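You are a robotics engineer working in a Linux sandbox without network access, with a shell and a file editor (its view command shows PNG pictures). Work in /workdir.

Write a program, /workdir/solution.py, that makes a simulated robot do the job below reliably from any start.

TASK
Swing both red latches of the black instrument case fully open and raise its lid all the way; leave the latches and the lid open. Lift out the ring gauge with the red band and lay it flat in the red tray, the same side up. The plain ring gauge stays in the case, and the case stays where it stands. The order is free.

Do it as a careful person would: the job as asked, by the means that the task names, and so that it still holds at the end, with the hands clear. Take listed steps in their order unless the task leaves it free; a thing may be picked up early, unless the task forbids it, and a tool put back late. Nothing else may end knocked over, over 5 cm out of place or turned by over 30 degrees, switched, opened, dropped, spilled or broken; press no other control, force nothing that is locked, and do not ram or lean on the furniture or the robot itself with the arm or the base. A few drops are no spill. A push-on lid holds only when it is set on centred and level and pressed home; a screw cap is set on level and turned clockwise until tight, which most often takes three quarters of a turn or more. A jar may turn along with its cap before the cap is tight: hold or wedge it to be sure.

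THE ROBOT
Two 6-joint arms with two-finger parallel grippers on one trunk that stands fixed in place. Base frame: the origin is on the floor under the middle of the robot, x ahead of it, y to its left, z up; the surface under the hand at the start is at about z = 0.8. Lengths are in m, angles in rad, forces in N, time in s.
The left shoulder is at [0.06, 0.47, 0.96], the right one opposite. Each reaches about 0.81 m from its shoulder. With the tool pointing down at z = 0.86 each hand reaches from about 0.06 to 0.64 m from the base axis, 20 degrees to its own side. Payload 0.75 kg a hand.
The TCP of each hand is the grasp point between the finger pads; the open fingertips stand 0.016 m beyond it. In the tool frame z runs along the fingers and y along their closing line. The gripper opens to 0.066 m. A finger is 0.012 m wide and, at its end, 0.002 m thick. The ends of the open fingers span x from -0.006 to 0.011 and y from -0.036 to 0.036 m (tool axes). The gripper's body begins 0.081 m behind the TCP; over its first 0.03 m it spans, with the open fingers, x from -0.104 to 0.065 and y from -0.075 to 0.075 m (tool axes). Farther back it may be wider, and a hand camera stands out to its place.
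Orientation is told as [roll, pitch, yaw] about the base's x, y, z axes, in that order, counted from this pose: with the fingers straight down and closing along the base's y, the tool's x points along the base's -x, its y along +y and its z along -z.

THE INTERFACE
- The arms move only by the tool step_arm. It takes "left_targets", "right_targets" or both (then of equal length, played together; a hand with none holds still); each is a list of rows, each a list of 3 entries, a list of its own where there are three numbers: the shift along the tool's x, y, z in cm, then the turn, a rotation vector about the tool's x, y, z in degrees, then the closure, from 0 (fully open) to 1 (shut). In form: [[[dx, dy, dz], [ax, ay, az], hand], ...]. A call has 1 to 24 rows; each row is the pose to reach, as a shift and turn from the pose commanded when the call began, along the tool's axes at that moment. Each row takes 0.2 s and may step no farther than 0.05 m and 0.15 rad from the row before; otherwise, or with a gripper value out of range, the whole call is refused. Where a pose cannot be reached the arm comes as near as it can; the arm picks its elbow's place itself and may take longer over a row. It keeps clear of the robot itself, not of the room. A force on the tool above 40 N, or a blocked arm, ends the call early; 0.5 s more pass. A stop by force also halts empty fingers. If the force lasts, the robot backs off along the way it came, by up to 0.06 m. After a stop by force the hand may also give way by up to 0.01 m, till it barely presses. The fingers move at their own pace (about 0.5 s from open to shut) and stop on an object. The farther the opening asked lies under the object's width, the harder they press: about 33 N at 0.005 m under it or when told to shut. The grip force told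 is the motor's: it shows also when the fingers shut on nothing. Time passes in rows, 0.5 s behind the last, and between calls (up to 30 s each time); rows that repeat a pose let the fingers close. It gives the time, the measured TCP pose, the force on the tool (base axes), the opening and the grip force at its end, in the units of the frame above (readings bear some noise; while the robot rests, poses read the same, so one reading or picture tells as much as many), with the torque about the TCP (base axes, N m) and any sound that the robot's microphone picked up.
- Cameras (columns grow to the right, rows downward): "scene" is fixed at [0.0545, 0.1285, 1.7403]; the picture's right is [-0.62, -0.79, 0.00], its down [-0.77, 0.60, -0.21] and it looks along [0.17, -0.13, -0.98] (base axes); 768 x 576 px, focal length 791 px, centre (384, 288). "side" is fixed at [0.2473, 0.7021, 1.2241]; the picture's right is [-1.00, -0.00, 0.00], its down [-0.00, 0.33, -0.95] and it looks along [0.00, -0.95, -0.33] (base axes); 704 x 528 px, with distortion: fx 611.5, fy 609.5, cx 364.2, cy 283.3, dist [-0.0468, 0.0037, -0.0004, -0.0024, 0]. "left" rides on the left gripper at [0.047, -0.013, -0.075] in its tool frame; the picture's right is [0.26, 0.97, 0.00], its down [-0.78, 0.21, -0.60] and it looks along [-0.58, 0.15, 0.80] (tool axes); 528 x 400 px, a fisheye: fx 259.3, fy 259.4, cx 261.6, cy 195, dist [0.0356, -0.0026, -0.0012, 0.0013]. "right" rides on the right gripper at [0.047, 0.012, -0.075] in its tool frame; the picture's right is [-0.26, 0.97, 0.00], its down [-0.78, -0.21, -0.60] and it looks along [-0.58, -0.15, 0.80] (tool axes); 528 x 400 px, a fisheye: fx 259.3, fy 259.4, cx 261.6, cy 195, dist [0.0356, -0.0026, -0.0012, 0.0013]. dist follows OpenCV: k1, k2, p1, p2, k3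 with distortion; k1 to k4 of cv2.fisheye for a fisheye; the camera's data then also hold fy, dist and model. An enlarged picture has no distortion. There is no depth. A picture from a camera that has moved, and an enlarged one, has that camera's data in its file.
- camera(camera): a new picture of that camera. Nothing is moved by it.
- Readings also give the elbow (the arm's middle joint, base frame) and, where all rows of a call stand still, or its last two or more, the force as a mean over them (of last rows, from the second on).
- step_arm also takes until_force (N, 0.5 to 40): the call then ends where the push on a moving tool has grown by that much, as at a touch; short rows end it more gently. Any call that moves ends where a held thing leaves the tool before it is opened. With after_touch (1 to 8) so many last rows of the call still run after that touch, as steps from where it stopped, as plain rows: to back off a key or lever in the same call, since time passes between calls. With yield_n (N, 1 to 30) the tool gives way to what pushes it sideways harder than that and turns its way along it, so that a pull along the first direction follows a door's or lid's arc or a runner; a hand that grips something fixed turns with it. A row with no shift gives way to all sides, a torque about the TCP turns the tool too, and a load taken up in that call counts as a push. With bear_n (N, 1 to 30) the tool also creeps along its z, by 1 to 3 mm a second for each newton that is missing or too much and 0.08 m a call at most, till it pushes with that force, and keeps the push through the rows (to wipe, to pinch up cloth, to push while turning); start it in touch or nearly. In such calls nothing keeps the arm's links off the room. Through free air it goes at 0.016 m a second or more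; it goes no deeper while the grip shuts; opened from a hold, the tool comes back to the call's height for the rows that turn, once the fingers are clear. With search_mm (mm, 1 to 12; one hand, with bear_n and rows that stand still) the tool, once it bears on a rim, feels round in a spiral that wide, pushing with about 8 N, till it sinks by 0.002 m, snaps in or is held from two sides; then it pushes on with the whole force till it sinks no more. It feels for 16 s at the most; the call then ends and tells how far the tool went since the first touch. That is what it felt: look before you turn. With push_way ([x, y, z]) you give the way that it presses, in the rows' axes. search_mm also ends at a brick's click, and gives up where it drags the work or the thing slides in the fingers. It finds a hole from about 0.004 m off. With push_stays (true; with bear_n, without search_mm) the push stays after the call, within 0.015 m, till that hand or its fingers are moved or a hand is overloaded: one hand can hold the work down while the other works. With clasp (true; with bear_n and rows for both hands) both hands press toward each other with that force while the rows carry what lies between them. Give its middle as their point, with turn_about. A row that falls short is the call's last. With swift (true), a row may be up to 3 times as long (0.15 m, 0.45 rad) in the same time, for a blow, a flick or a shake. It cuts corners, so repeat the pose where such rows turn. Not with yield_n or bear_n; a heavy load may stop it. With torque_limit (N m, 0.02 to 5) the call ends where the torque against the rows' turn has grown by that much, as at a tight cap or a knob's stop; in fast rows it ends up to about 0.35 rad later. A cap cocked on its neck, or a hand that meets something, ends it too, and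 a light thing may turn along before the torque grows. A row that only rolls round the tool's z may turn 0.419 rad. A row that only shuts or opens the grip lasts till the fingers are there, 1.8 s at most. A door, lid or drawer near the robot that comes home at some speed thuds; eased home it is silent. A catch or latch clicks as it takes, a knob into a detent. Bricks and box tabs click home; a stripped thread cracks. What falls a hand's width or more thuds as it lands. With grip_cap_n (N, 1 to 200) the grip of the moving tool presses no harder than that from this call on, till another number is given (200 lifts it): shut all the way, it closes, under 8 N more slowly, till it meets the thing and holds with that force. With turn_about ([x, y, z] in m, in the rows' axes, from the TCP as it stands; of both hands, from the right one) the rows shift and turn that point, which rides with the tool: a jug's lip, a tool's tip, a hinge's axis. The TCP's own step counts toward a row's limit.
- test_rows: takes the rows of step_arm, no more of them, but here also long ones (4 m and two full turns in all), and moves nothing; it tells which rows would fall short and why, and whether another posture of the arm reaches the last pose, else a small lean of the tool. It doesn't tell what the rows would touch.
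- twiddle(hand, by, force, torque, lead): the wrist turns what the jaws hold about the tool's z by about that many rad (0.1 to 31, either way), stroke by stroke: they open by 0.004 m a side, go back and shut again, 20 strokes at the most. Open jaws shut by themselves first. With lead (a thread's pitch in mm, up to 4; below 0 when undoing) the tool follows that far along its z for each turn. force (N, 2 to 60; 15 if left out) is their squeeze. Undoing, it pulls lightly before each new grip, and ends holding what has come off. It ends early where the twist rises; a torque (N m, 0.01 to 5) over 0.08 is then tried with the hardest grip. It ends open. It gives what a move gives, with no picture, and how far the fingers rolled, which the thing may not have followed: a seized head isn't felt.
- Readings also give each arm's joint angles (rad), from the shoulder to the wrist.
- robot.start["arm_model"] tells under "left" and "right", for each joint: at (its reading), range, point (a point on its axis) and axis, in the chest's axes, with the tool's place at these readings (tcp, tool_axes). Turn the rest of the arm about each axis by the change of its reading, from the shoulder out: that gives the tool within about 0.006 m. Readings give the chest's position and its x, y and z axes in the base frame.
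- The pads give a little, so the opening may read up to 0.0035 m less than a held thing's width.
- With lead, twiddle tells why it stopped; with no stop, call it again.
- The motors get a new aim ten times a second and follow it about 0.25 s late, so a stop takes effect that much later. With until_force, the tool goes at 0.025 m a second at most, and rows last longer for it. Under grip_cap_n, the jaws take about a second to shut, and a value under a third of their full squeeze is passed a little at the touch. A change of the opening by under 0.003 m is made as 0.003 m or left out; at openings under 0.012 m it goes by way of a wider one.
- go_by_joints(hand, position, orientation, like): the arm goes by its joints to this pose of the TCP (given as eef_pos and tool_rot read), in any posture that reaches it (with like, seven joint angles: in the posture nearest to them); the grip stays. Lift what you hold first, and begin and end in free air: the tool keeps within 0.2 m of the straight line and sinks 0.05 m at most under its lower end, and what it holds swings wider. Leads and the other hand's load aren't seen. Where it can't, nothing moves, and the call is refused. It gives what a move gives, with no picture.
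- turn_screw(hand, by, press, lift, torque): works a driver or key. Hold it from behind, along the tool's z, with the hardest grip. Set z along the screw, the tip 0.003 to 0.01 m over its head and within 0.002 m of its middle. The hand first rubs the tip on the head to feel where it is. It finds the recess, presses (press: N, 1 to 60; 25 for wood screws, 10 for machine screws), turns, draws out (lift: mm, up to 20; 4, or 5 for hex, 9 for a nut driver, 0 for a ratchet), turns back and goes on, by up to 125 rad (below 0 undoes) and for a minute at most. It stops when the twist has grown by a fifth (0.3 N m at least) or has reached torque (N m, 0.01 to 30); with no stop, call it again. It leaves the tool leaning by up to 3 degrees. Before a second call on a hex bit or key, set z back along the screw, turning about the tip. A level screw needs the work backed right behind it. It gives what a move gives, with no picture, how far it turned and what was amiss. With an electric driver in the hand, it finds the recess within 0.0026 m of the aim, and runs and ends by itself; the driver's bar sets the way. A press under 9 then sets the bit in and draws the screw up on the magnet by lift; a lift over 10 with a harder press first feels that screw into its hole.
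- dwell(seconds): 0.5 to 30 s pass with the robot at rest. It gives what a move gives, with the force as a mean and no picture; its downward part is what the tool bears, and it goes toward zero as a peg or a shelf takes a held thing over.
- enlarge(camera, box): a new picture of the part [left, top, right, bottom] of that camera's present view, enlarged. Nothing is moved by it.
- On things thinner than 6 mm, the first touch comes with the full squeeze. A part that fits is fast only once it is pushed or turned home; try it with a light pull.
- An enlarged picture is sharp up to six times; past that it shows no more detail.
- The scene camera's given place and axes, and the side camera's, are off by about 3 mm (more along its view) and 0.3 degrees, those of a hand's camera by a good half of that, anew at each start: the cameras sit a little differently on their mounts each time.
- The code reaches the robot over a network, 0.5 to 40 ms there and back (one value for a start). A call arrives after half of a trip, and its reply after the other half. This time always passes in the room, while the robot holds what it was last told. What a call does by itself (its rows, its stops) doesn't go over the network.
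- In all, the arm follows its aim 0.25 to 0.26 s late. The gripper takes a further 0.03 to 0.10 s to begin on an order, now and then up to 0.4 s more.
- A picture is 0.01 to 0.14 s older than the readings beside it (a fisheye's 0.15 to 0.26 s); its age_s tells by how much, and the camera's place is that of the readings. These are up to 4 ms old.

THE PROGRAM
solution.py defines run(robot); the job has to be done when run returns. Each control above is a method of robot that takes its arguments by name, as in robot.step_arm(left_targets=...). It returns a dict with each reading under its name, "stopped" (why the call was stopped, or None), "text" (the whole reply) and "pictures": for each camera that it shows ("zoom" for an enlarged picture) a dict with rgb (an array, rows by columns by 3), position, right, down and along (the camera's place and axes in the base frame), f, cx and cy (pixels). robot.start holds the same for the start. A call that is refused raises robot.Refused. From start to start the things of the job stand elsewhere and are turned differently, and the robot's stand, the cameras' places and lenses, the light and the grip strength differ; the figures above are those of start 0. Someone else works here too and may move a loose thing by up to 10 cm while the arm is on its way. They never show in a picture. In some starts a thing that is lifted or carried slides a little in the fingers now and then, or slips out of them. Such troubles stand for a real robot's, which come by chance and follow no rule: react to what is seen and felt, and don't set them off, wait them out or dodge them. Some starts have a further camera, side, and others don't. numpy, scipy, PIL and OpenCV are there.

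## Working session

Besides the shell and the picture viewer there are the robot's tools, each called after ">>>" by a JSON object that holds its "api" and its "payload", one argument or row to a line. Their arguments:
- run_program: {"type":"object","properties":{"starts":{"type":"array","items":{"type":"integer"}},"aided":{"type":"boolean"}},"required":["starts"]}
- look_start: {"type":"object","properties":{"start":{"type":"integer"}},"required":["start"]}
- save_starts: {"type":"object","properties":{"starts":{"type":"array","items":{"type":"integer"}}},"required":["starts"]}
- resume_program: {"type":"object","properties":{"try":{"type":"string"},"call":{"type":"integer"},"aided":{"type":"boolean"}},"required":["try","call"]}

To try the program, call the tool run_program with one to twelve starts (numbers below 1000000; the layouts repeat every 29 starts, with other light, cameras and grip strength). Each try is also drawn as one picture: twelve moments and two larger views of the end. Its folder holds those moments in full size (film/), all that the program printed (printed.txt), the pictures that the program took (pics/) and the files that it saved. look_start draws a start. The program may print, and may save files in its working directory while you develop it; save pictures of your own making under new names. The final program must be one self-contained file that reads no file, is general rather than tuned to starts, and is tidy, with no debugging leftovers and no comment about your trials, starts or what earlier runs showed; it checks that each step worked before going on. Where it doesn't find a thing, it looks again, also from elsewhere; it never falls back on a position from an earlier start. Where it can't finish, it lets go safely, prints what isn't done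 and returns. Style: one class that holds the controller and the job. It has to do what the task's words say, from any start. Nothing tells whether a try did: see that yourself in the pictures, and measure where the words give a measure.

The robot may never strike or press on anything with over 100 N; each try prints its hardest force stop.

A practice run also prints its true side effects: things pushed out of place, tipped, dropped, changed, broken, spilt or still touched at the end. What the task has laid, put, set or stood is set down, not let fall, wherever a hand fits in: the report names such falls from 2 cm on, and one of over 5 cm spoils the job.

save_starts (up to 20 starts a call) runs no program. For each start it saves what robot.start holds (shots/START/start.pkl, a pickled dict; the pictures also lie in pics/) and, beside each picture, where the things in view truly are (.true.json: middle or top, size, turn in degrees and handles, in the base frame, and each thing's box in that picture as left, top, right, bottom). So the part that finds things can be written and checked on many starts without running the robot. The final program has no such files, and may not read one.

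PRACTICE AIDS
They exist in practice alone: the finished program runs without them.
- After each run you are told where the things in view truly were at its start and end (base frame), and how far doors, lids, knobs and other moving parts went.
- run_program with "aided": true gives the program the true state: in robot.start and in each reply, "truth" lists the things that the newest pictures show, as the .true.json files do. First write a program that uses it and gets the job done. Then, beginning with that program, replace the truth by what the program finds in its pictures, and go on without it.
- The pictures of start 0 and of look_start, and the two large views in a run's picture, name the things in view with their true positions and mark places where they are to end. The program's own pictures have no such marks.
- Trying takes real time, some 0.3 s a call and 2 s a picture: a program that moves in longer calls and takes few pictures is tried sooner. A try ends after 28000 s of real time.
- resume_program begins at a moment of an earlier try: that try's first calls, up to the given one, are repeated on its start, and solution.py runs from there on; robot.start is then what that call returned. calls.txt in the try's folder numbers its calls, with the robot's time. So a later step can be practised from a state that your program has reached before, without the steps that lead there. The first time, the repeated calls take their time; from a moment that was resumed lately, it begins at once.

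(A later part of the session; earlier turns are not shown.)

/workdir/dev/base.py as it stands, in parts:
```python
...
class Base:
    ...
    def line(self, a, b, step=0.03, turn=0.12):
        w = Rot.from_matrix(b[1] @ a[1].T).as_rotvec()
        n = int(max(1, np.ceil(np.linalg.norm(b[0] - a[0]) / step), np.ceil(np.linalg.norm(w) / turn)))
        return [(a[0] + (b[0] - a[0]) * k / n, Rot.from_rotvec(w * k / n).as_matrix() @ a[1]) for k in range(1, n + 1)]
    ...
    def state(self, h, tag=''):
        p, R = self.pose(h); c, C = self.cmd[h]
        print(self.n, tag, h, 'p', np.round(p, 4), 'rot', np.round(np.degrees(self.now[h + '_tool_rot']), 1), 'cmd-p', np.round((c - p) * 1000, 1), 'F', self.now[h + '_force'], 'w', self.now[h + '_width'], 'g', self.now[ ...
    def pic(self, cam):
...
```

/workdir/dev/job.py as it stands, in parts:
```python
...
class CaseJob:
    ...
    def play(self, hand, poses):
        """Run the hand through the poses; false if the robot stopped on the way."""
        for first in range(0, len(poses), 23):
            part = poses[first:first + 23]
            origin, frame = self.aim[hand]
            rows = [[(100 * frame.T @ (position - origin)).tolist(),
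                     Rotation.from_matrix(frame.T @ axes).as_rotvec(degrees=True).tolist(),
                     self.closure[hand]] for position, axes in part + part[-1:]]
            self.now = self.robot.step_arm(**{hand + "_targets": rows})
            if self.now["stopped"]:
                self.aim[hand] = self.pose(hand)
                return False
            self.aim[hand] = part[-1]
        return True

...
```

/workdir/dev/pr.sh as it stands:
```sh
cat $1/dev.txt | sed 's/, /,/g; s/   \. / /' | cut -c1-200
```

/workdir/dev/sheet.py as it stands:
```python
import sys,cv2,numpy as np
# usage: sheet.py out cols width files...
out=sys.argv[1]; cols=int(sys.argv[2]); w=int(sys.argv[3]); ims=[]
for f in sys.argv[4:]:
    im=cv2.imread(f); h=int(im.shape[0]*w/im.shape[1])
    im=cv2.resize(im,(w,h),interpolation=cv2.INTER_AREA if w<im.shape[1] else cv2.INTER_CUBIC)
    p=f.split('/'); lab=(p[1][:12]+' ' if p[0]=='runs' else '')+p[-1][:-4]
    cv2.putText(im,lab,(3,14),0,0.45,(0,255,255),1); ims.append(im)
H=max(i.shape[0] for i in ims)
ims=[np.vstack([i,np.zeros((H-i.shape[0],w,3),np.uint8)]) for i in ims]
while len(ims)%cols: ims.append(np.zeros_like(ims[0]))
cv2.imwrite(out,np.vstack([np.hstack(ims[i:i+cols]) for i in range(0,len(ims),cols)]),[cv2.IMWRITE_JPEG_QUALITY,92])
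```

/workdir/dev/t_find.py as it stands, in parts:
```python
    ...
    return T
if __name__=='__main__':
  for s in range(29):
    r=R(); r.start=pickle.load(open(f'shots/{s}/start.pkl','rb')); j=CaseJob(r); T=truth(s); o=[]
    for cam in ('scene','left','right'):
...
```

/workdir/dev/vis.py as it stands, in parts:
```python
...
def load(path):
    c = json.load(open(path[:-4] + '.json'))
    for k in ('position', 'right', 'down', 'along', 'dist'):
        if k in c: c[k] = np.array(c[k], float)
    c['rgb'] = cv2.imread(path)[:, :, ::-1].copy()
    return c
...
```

```bash
cd /workdir; sh dev/pr.sh runs/011_start11 | grep fit_l | head -13 | cut -c1-70; sh dev/pr.sh runs/011_start11 | tail -24 | cut -c1-120; ls runs/011_start11/pics/*zoom.png | tail -12 > /tmp/l; python3 dev/sheet.py /tmp/s.jpg 4 400 $(cat /tmp/l)
```

```text
7 fit_latch left -> ([453.2,123.1,815.6],M[3.5,0.0,2.5],-3.479)  | L0(
10 fit_latch left -> ([453.9,124.3,815.3],M[3.8,0.3,2.7],-3.827)  | L0
13 fit_latch left -> ([451.1,119.2,818.6],M[3.2,0.3,1.9],-3.221)  | L0
16 fit_latch left -> ([452.1,121.5,816.5],M[3.5,0.3,2.2],-3.456)  | L0
19 fit_latch left -> ([459.5,128.6,817.2],M[2.6,0.4,4.0],-2.613)  | L0
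22 fit_latch left -> ([453.7,122.6,815.1],M[4.1,1.0,3.4],-4.148)  | L0
25 fit_latch left -> ([453.0,122.9,816.1],M[3.6,-0.2,2.5],-3.590)  | L
28 fit_latch left -> ([462.9,128.9,819.9],M[1.0,-0.0,4.5],-1.029)  | L
31 fit_latch left -> ([449.5,121.0,816.7],M[3.3,0.1,2.8],-3.307)  | L0
34 fit_latch left -> ([452.9,124.2,814.4],M[3.3,0.4,2.8],-3.256)  | L0
37 fit_latch right -> ([457.8,-60.0,813.6],M[3.6,-0.1,2.1],-3.600)  | 
40 fit_latch right -> ([455.6,-61.6,814.8],M[4.1,1.3,2.5],-4.112)  | L
44 fit_latch left -> ([453.9,123.7,815.4],M[3.1,0.5,3.0],-3.073)  | L0
48 fit_latch left -> ([454.8,123.5,815.7],M[3.4,0.3,2.9],-3.399)  | L0(0,0,0) R0(0,0,0) lid-0.0
49  l 3 [448.3,121.4,852.4] [-0.4,-22.2,0.1] F [0,-1,6] w 0.0501 L0(0,0,0) R0(0,0,0) lid-0.0
50  l 2 [450.2,123.6,851.3] [-0.3,-22.2,0.2] F [-2,0,6] w 0.0501 L0(0,0,0) R0(0,0,0) lid-0.0
51  l 2 [449.7,125.5,850.0] [-0.1,-21.5,0.1] F [-12,12,1] w 0.0501 L0(0,0,0) R0(0,0,0) lid-0.0
52  l 2 [451.2,125.2,852.1] [0.1,-21.7,0.1] F [-13,13,1] w 0.0501 L0(0,0,0) R0(0,0,0) lid-0.0
53  l 2 [451.4,124.8,852.5] [0.1,-21.8,0.2] F [-12,14,1] w 0.0501 L0(0,0,0) R0(0,0,0) lid-0.0
54  l 2 [451.5,124.3,852.7] [0.0,-21.9,0.4] F [-8,10,1] w 0.0276 L-0(0,2,0) R0(-1,2,0) lid-0.0
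54 pinch left left -> True  | L-0(0,2,0) R0(-1,2,0) lid-0.0
56 fit_latch left -> ([456.2,124.9,815.5],M[4.4,0.2,2.3],-4.414)  | L-0(0,2,0) R0(-1,2,0) lid-0.0
57 nose in latch [ 1.  -0.6 23. ] cmd-p [ 0.7 -1.  -0.9]
58  l 3 [451.4,122.5,854.0] [0.0,-14.7,-0.2] F [-13,13,0] w 0.0277 L-0(0,2,0) R0(-1,2,0) lid-0.0
60 fit_latch left -> ([454.8,123.5,816.3],M[4.4,0.1,1.9],-4.406)  | L-0(0,2,0) R0(-1,2,0) lid-0.0
61 nose in latch [ 0.4 -1.1 22.7] cmd-p [ 0.8  0.8 -1.9]
62  l 3 [451.6,122.2,855.3] [0.0,-6.7,0.6] F [-15,12,0] w 0.0276 L0(0,3,0) R0(-2,3,0) lid-0.0
64 fit_latch left -> ([453.9,123.0,817.1],M[3.9,-0.1,1.6],-3.865)  | L0(0,3,0) R0(-2,3,0) lid-0.0
65 nose in latch [-0.4 -0.8 22.5] cmd-p [ 0.7  1.1 -2.8]
66  l 3 [450.6,121.3,857.5] [0.2,1.7,1.3] F [-19,15,1] w 0.0278 L2(0,3,0) R0(-2,3,0) lid-0.0
68 fit_latch left -> ([453.2,121.7,818.7],M[1.5,-0.0,1.3],-1.543)  | L2(0,3,0) R0(-2,3,0) lid-0.0
69 nose in latch [-2.1 -0.2 22.7] cmd-p [ 1.8  2.  -4.7]
70  l 3 [449.9,120.6,858.7] [0.1,9.7,0.8] F [-24,17,2] w 0.0278 L7(1,3,0) R0(-2,3,0) lid-0.0
72 fit_latch left -> ([454.4,121.2,819.8],M[-4.4,0.2,0.9],4.406)  | L7(1,3,0) R0(-2,3,0) lid-0.0
73 nose in latch [-3.8 -0.5 23.2] cmd-p [ 2.7  2.7 -5.5]
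74  l 2 [449.5,120.7,859.0] [0.2,9.9,0.8] F [-12,10,-3] w 0.0657 L7(1,3,0) R0(-2,3,0) lid-0.0
75  l 3 [455.2,120.7,883.0] [0.1,10.2,-0.3] F [-22,17,-5] w 0.0657 L7(1,3,0) R0(-2,3,0) lid-0.0
```

View /tmp/s.jpg

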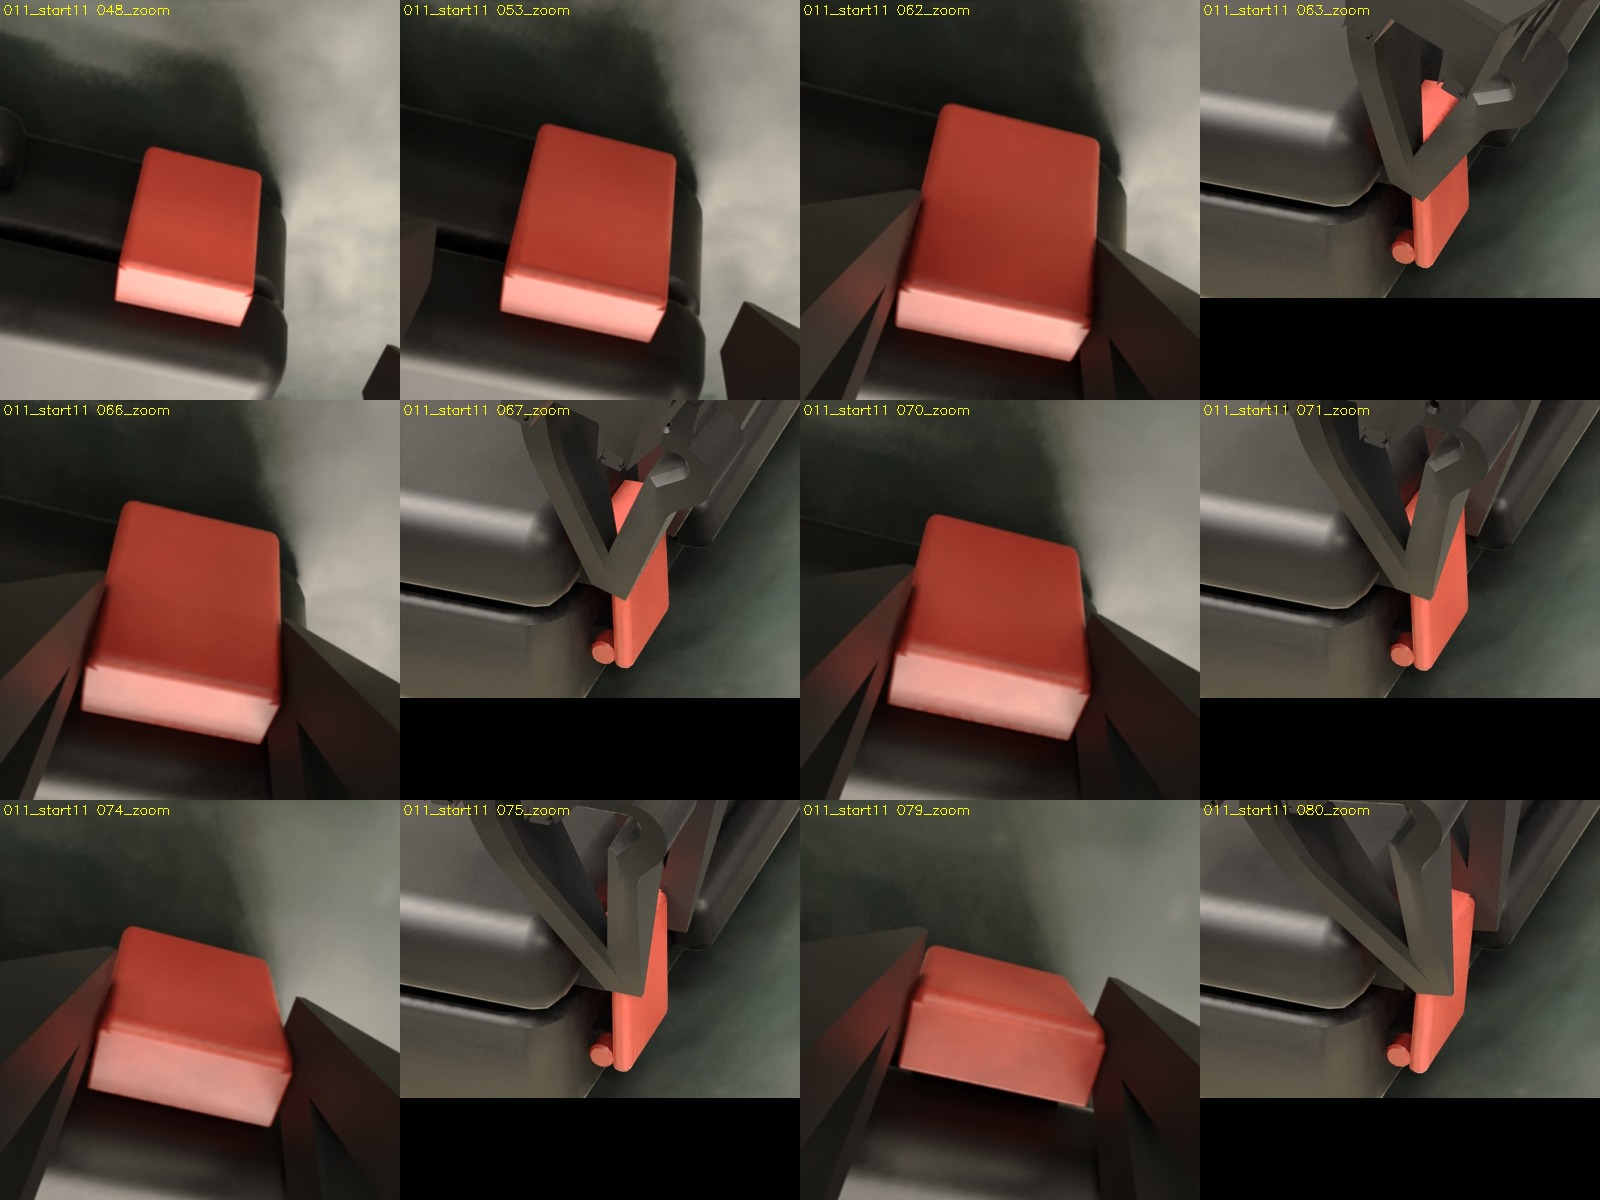

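```bash
cd /workdir; cat > dev/fitjoint.py <<'EOF'
import pickle,numpy as np,sys
from scipy.spatial.transform import Rotation as Rot
from scipy.optimize import least_squares
np.set_printoptions(suppress=True,precision=2,linewidth=160)
obs=pickle.load(open('runs/011_start11/obs.pkl','rb')); st=pickle.load(open('shots/11/start.pkl','rb')); M=st['arm_model']['left']; ch=np.array(st['chest position'])
D=np.diag([-1.,1,-1]); J=[0,1,3,4,5,6]
def screws(q):
    R=np.eye(3); t=np.zeros(3); out=[]
    for j in J:
        a=np.array(M['axis'][j]); p=np.array(M['point'][j]); out.append((R@a,R@p+t+ch))
        S=Rot.from_rotvec(a*(q[j]-M['at'][j])).as_matrix(); t=t+R@(p-S@p); R=R@S
    return out,R@M['tcp']+t+ch,R@np.array(M['tool_axes']).T
rows=[];rhs=[];W=[]
def design(extra):
  A=[];b=[]
  for o in obs:
    n=o['now']; S,p,R=screws(n['left_joint angles']); P=o['pivot']; tcp=np.array(n['left_eef_pos']); Rt=Rot.from_euler('xyz',n['left_tool_rot']).as_matrix()@D
    cols=[np.r_[np.cross(a,P-c)*1000,np.degrees(a)]*np.radians(1) for a,c in S]
    if 'toolrot' in extra: cols+=[np.r_[np.cross(a,P-tcp)*1000,np.degrees(a)]*np.radians(1) for a in Rt.T]
    if 'toolshift' in extra: cols+=[np.r_[a,0,0,0] for a in Rt.T]
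    if 'shift' in extra: cols+=[np.r_[a,0,0,0] for a in np.eye(3)]
    if 'grav' in extra:
        for k in (1,2,3,4): a,c=S[k]; cols+=[cols[k]*(np.cross(tcp-.1*Rt[:,2]-c,[0,0,-1])@a)/(.4 if k<3 else .1)]
    A.append(np.array(cols).T); b.append(np.r_[(np.array(o['T']['pivot'])-P)*1000,-Rot.from_matrix(o['axes']).as_rotvec(degrees=True)])
  return np.array(A),np.array(b)
print([np.round((screws(o['now']['left_joint angles'])[1]-o['now']['left_eef_pos'])*1000,1) for o in obs[:3]])
w=np.array([1,1,1,1.5,1.5,1.5])
for extra in ([],['shift'],['toolshift'],['toolrot'],['toolshift','shift'],['grav'],['grav','shift']):
    A,b=design(extra); X=(A*w[:,None]).reshape(-1,A.shape[2]); y=(b*w).ravel()
    x=np.linalg.solve(X.T@X+np.eye(X.shape[1])*.03,X.T@y); r=b-A@x; print(extra,x,'rms',np.sqrt((r**2).mean(0)))
    if extra==['shift']: print(np.c_[b,r])
EOF
python3 dev/fitjoint.py
```

```text
[array([0.1, 0.1, 0.1]), array([-0.3,  0.4, -0.1]), array([ 0.2,  0.2, -0.4])]
[] [ 1.38 -0.28  0.58 -2.15 -2.01 -0.1 ] rms [0.34 0.99 0.77 0.47 1.26 0.43]
['shift'] [ 0.54 -0.19 -0.7  -2.01 -1.77 -1.24 -9.64 -0.57 -6.32] rms [0.26 0.56 0.89 0.39 0.77 0.45]
[[  0.14 -12.27   3.65  -0.22  -3.83  -2.7   -0.2   -0.38   0.55   0.3   -1.04   0.45]
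 [  2.94  -7.25   0.37  -0.22  -3.23  -1.92  -0.11  -0.62   0.93   0.15   0.07   0.3 ]
 [  1.92  -9.46   2.52  -0.23  -3.46  -2.19  -0.25  -0.56   1.04   0.23  -0.33   0.48]
 [ -5.46 -16.63   1.81  -0.3   -2.63  -3.99   0.41   0.52  -0.58  -0.02  -1.13  -0.12]
 [  0.29 -10.64   3.92  -0.83  -4.17  -3.47  -0.28  -0.13   0.61  -0.48  -1.06  -0.48]
 [  1.   -10.93   2.89   0.25  -3.59  -2.52  -0.06   0.67   0.17   0.77  -0.91   0.58]
 [ -8.89 -16.92  -0.91   0.04  -1.03  -4.46   0.44   1.09  -0.85  -0.19  -0.39  -0.61]
 [  4.49  -8.95   2.27   0.02  -3.31  -2.82   0.21   0.33  -1.09   0.28  -0.24  -0.08]
 [  1.06 -12.22   4.61  -0.28  -3.26  -2.79  -0.3   -0.48   1.12   0.18  -0.4    0.29]
 [ -3.84 -11.99   5.4    0.19  -3.6   -2.07   0.07   0.16  -1.54   0.59  -0.95   0.65]
 [ -1.62 -10.35   4.22  -1.17  -4.14  -2.57  -0.22  -0.61  -0.56  -0.41  -0.91  -0.5 ]]
['toolshift'] [ 1.38 -0.18  0.09 -2.22 -2.03 -0.22  2.9   2.13  0.83] rms [0.34 1.09 0.58 0.41 1.   0.47]
['toolrot'] [ 1.4  -0.33  0.67 -1.72 -1.89  0.23 -0.03 -1.44  0.46] rms [0.41 1.02 0.67 0.26 0.43 0.43]
['toolshift', 'shift'] [ 0.52 -0.2  -0.71 -2.08 -1.78 -1.24  1.68 -0.35  0.04 -8.6  -0.41 -5.81] rms [0.16 0.79 0.7  0.38 0.72 0.45]
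['grav'] [ 1.39 -0.75  0.42 -2.14 -2.18 -0.01  0.28  0.52 -0.31 -0.4 ] rms [0.44 0.99 0.85 0.42 1.17 0.46]
['grav', 'shift'] [ 0.66 -1.29  0.2  -2.06 -1.75 -1.12 -8.53 -0.61 -8.35  0.56 -0.79 -0.14 -0.14] rms [0.25 0.49 0.92 0.41 0.67 0.46]
```

```bash
cd /workdir; cat > dev/fric.py <<'EOF'
import pickle,numpy as np,sys
from scipy.spatial.transform import Rotation as Rot
import matplotlib; matplotlib.use('Agg'); import matplotlib.pyplot as plt
np.set_printoptions(suppress=True,precision=2,linewidth=160)
D=np.diag([-1.,1,-1]); J=[0,1,3,4,5,6]
def fk(M,ch,q):
    R=np.eye(3); t=np.zeros(3); A=[];C=[]
    for j,qq in zip(J,q):
        a=np.array(M['axis'][j]); p=np.array(M['point'][j]); A.append(R@a); C.append(R@p+t+ch)
        S=Rot.from_rotvec(a*(qq-M['at'][j])).as_matrix(); t=t+R@(p-S@p); R=R@S
    p=R@M['tcp']+t+ch; A=np.array(A)
    return p,R@np.array(M['tool_axes']).T,np.vstack([np.cross(A,p-np.array(C)).T,A.T])
def ik(M,ch,q,p,R):
    for _ in range(8):
        p0,R0,Jm=fk(M,ch,q); e=np.r_[p-p0,Rot.from_matrix(R@R0.T).as_rotvec()]; q=q+np.linalg.solve(Jm.T@Jm+1e-6*np.eye(6),Jm.T@e)
    return q
def data(run,s,h):
    st=pickle.load(open(f'shots/{s}/start.pkl','rb')); M=st['arm_model'][h]; ch=np.array(st['chest position'])
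    rp=lambda r:(np.array(r[h+'_eef_pos']),Rot.from_euler('xyz',r[h+'_tool_rot']).as_matrix()@D)
    c,C=rp(st); qp=np.array(st[h+'_joint angles'])[J]; out=[]
    for e in pickle.load(open(run+'/log.pkl','rb')):
        if e['name']!='step_arm' or h+'_targets' not in e['kw']: continue
        row=e['kw'][h+'_targets'][-1]; c,C=c+C@np.array(row[0])/100,C@Rot.from_rotvec(row[1],degrees=True).as_matrix()
        r=e['r']; q=ik(M,ch,np.array(r[h+'_joint angles'])[J],*rp(r)); qc=ik(M,ch,q,c,C)
        out.append(np.r_[e['n'],r[h+'_grip_force'],np.degrees(q-qp),np.degrees(qc-q)]); qp=q
        if r['stopped']: c,C=rp(r)
    return np.array(out)
if __name__=='__main__':
  sets=[('runs/010_start0',0,'left'),('runs/010_start11',11,'left'),('runs/010_start11',11,'right'),('runs/010_start19',19,'left'),('runs/010_start19',19,'right')]
  fig,ax=plt.subplots(len(sets),6,figsize=(16,10))
  for i,a in enumerate(sets):
    d=data(*a); d=d[d[:,1]<5]
    for j in range(6): ax[i,j].scatter(np.arcsinh(d[:,2+j]*5),d[:,8+j],s=8); ax[i,j].grid(); ax[i,j].set_ylim(-2,2)
  plt.tight_layout(); plt.savefig('/tmp/s.png',dpi=90)
EOF
python3 dev/fric.py
```

```text
Traceback (most recent call last):
  File "/workdir/dev/fric.py", line 3, in <module>
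    import matplotlib; matplotlib.use('Agg'); import matplotlib.pyplot as plt
    ^^^^^^^^^^^^^^^^^
ModuleNotFoundError: No module named 'matplotlib'
```

View /tmp/s.png

```text
The path /tmp/s.png does not exist. Please provide a valid path.
```

```bash
cd /workdir; sed -i '/matplotlib/d; /^if __name__/,$d' dev/fric.py; cat >> dev/fric.py <<'EOF'
if __name__=='__main__':
  import cv2
  sets=[('runs/010_start0',0,'left'),('runs/010_start11',11,'left'),('runs/010_start11',11,'right'),('runs/010_start19',19,'left'),('runs/010_start19',19,'right')]
  im=np.full((200*len(sets),1440,3),255,np.uint8)
  for i,a in enumerate(sets):
    d=data(*a); d=d[d[:,1]<5]
    for j in range(6):
        for k in (-1,0,1): cv2.line(im,(240*j+5,200*i+100+k*45),(240*j+235,200*i+100+k*45),(200,200,200))
        cv2.line(im,(240*j+120,200*i+10),(240*j+120,200*i+190),(200,200,200))
        for x,y in zip(np.arcsinh(d[:,2+j]*5),d[:,8+j]): cv2.circle(im,(int(240*j+120+x*18),int(200*i+100-y*45)),2,(200,0,0),-1)
    print(a,[(np.median(d[d[:,2+j]>.3,8+j]).round(2).item(),np.median(d[d[:,2+j]<-.3,8+j]).round(2).item()) for j in range(6)])
  cv2.imwrite('/tmp/s.png',im)
EOF
python3 dev/fric.py
```

```text
('runs/010_start0', 0, 'left') [(0.24, -0.09), (0.44, -2.08), (0.31, -0.47), (0.55, 0.27), (0.01, -0.19), (-0.0, -0.23)]
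('runs/010_start11', 11, 'left') [(0.15, -0.19), (0.62, -1.36), (0.51, -0.41), (-0.44, -0.5), (0.14, -0.13), (0.23, 0.2)]
('runs/010_start11', 11, 'right') [(0.14, -0.15), (0.48, -1.81), (0.62, -0.24), (-0.27, -0.4), (0.07, -0.34), (0.12, -0.02)]
('runs/010_start19', 19, 'left') [(0.2, -0.19), (0.67, -1.33), (0.34, -0.42), (-0.41, -0.47), (0.02, -0.02), (0.29, 0.12)]
('runs/010_start19', 19, 'right') [(0.19, -0.24), (0.44, -1.55), (0.51, -0.39), (0.18, -0.11), (0.01, -0.28), (0.28, -0.37)]
```

View /tmp/s.png

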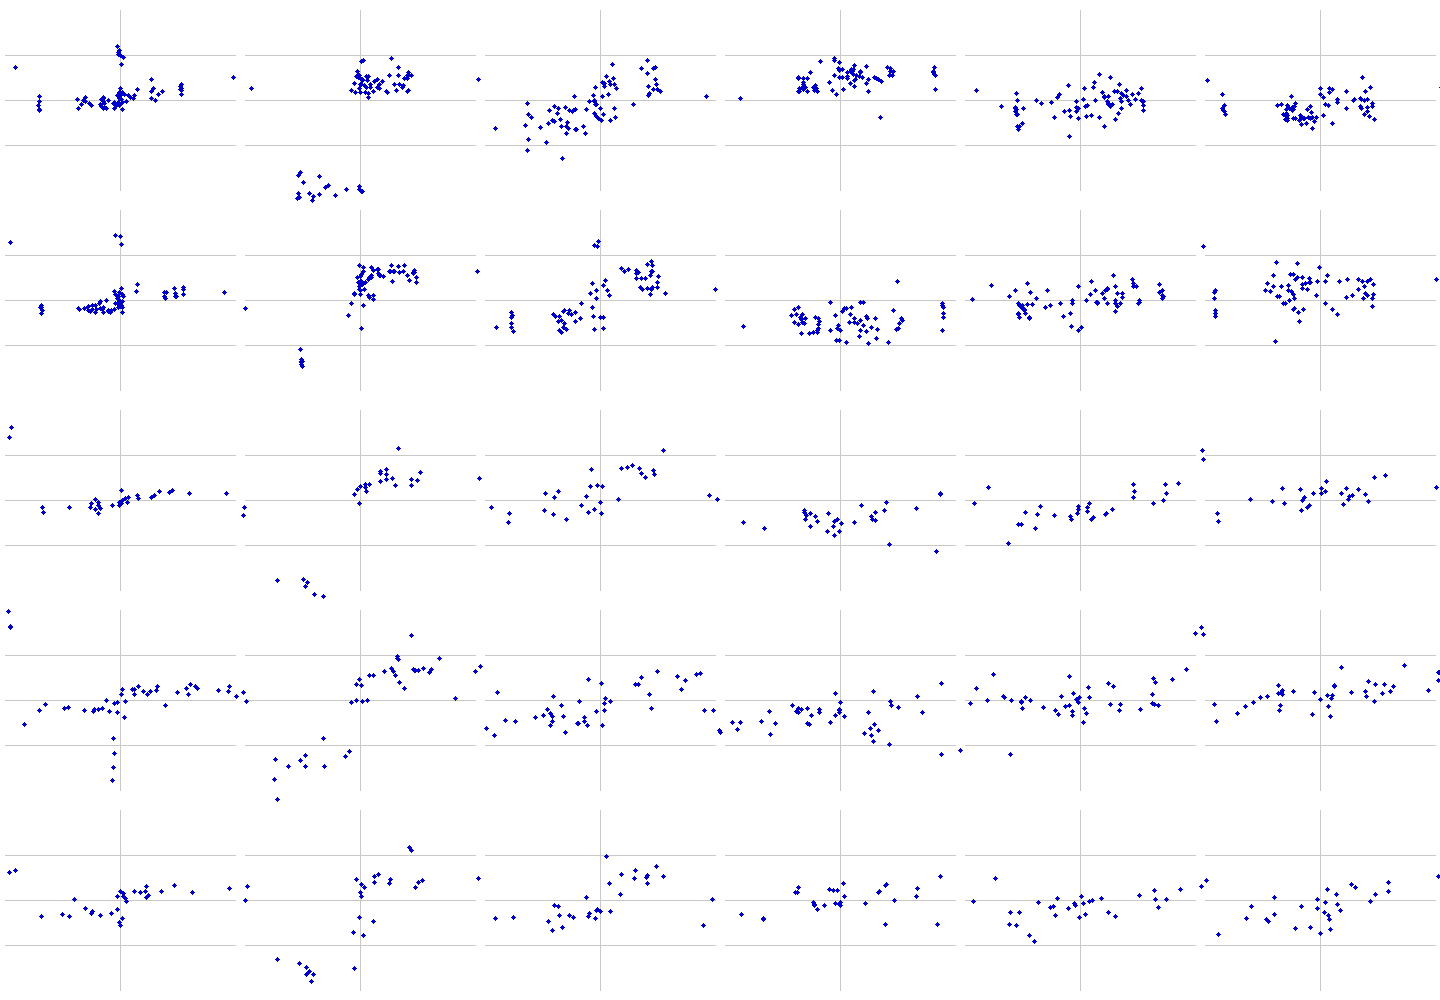

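```bash
cd /workdir
ls runs/010_start19/pics/*.png | tail -5 > /tmp/l; python3 dev/sheet.py /tmp/s.jpg 3 560 $(cat /tmp/l) runs/010_start19/film/09*
```

```text
(no output)
```

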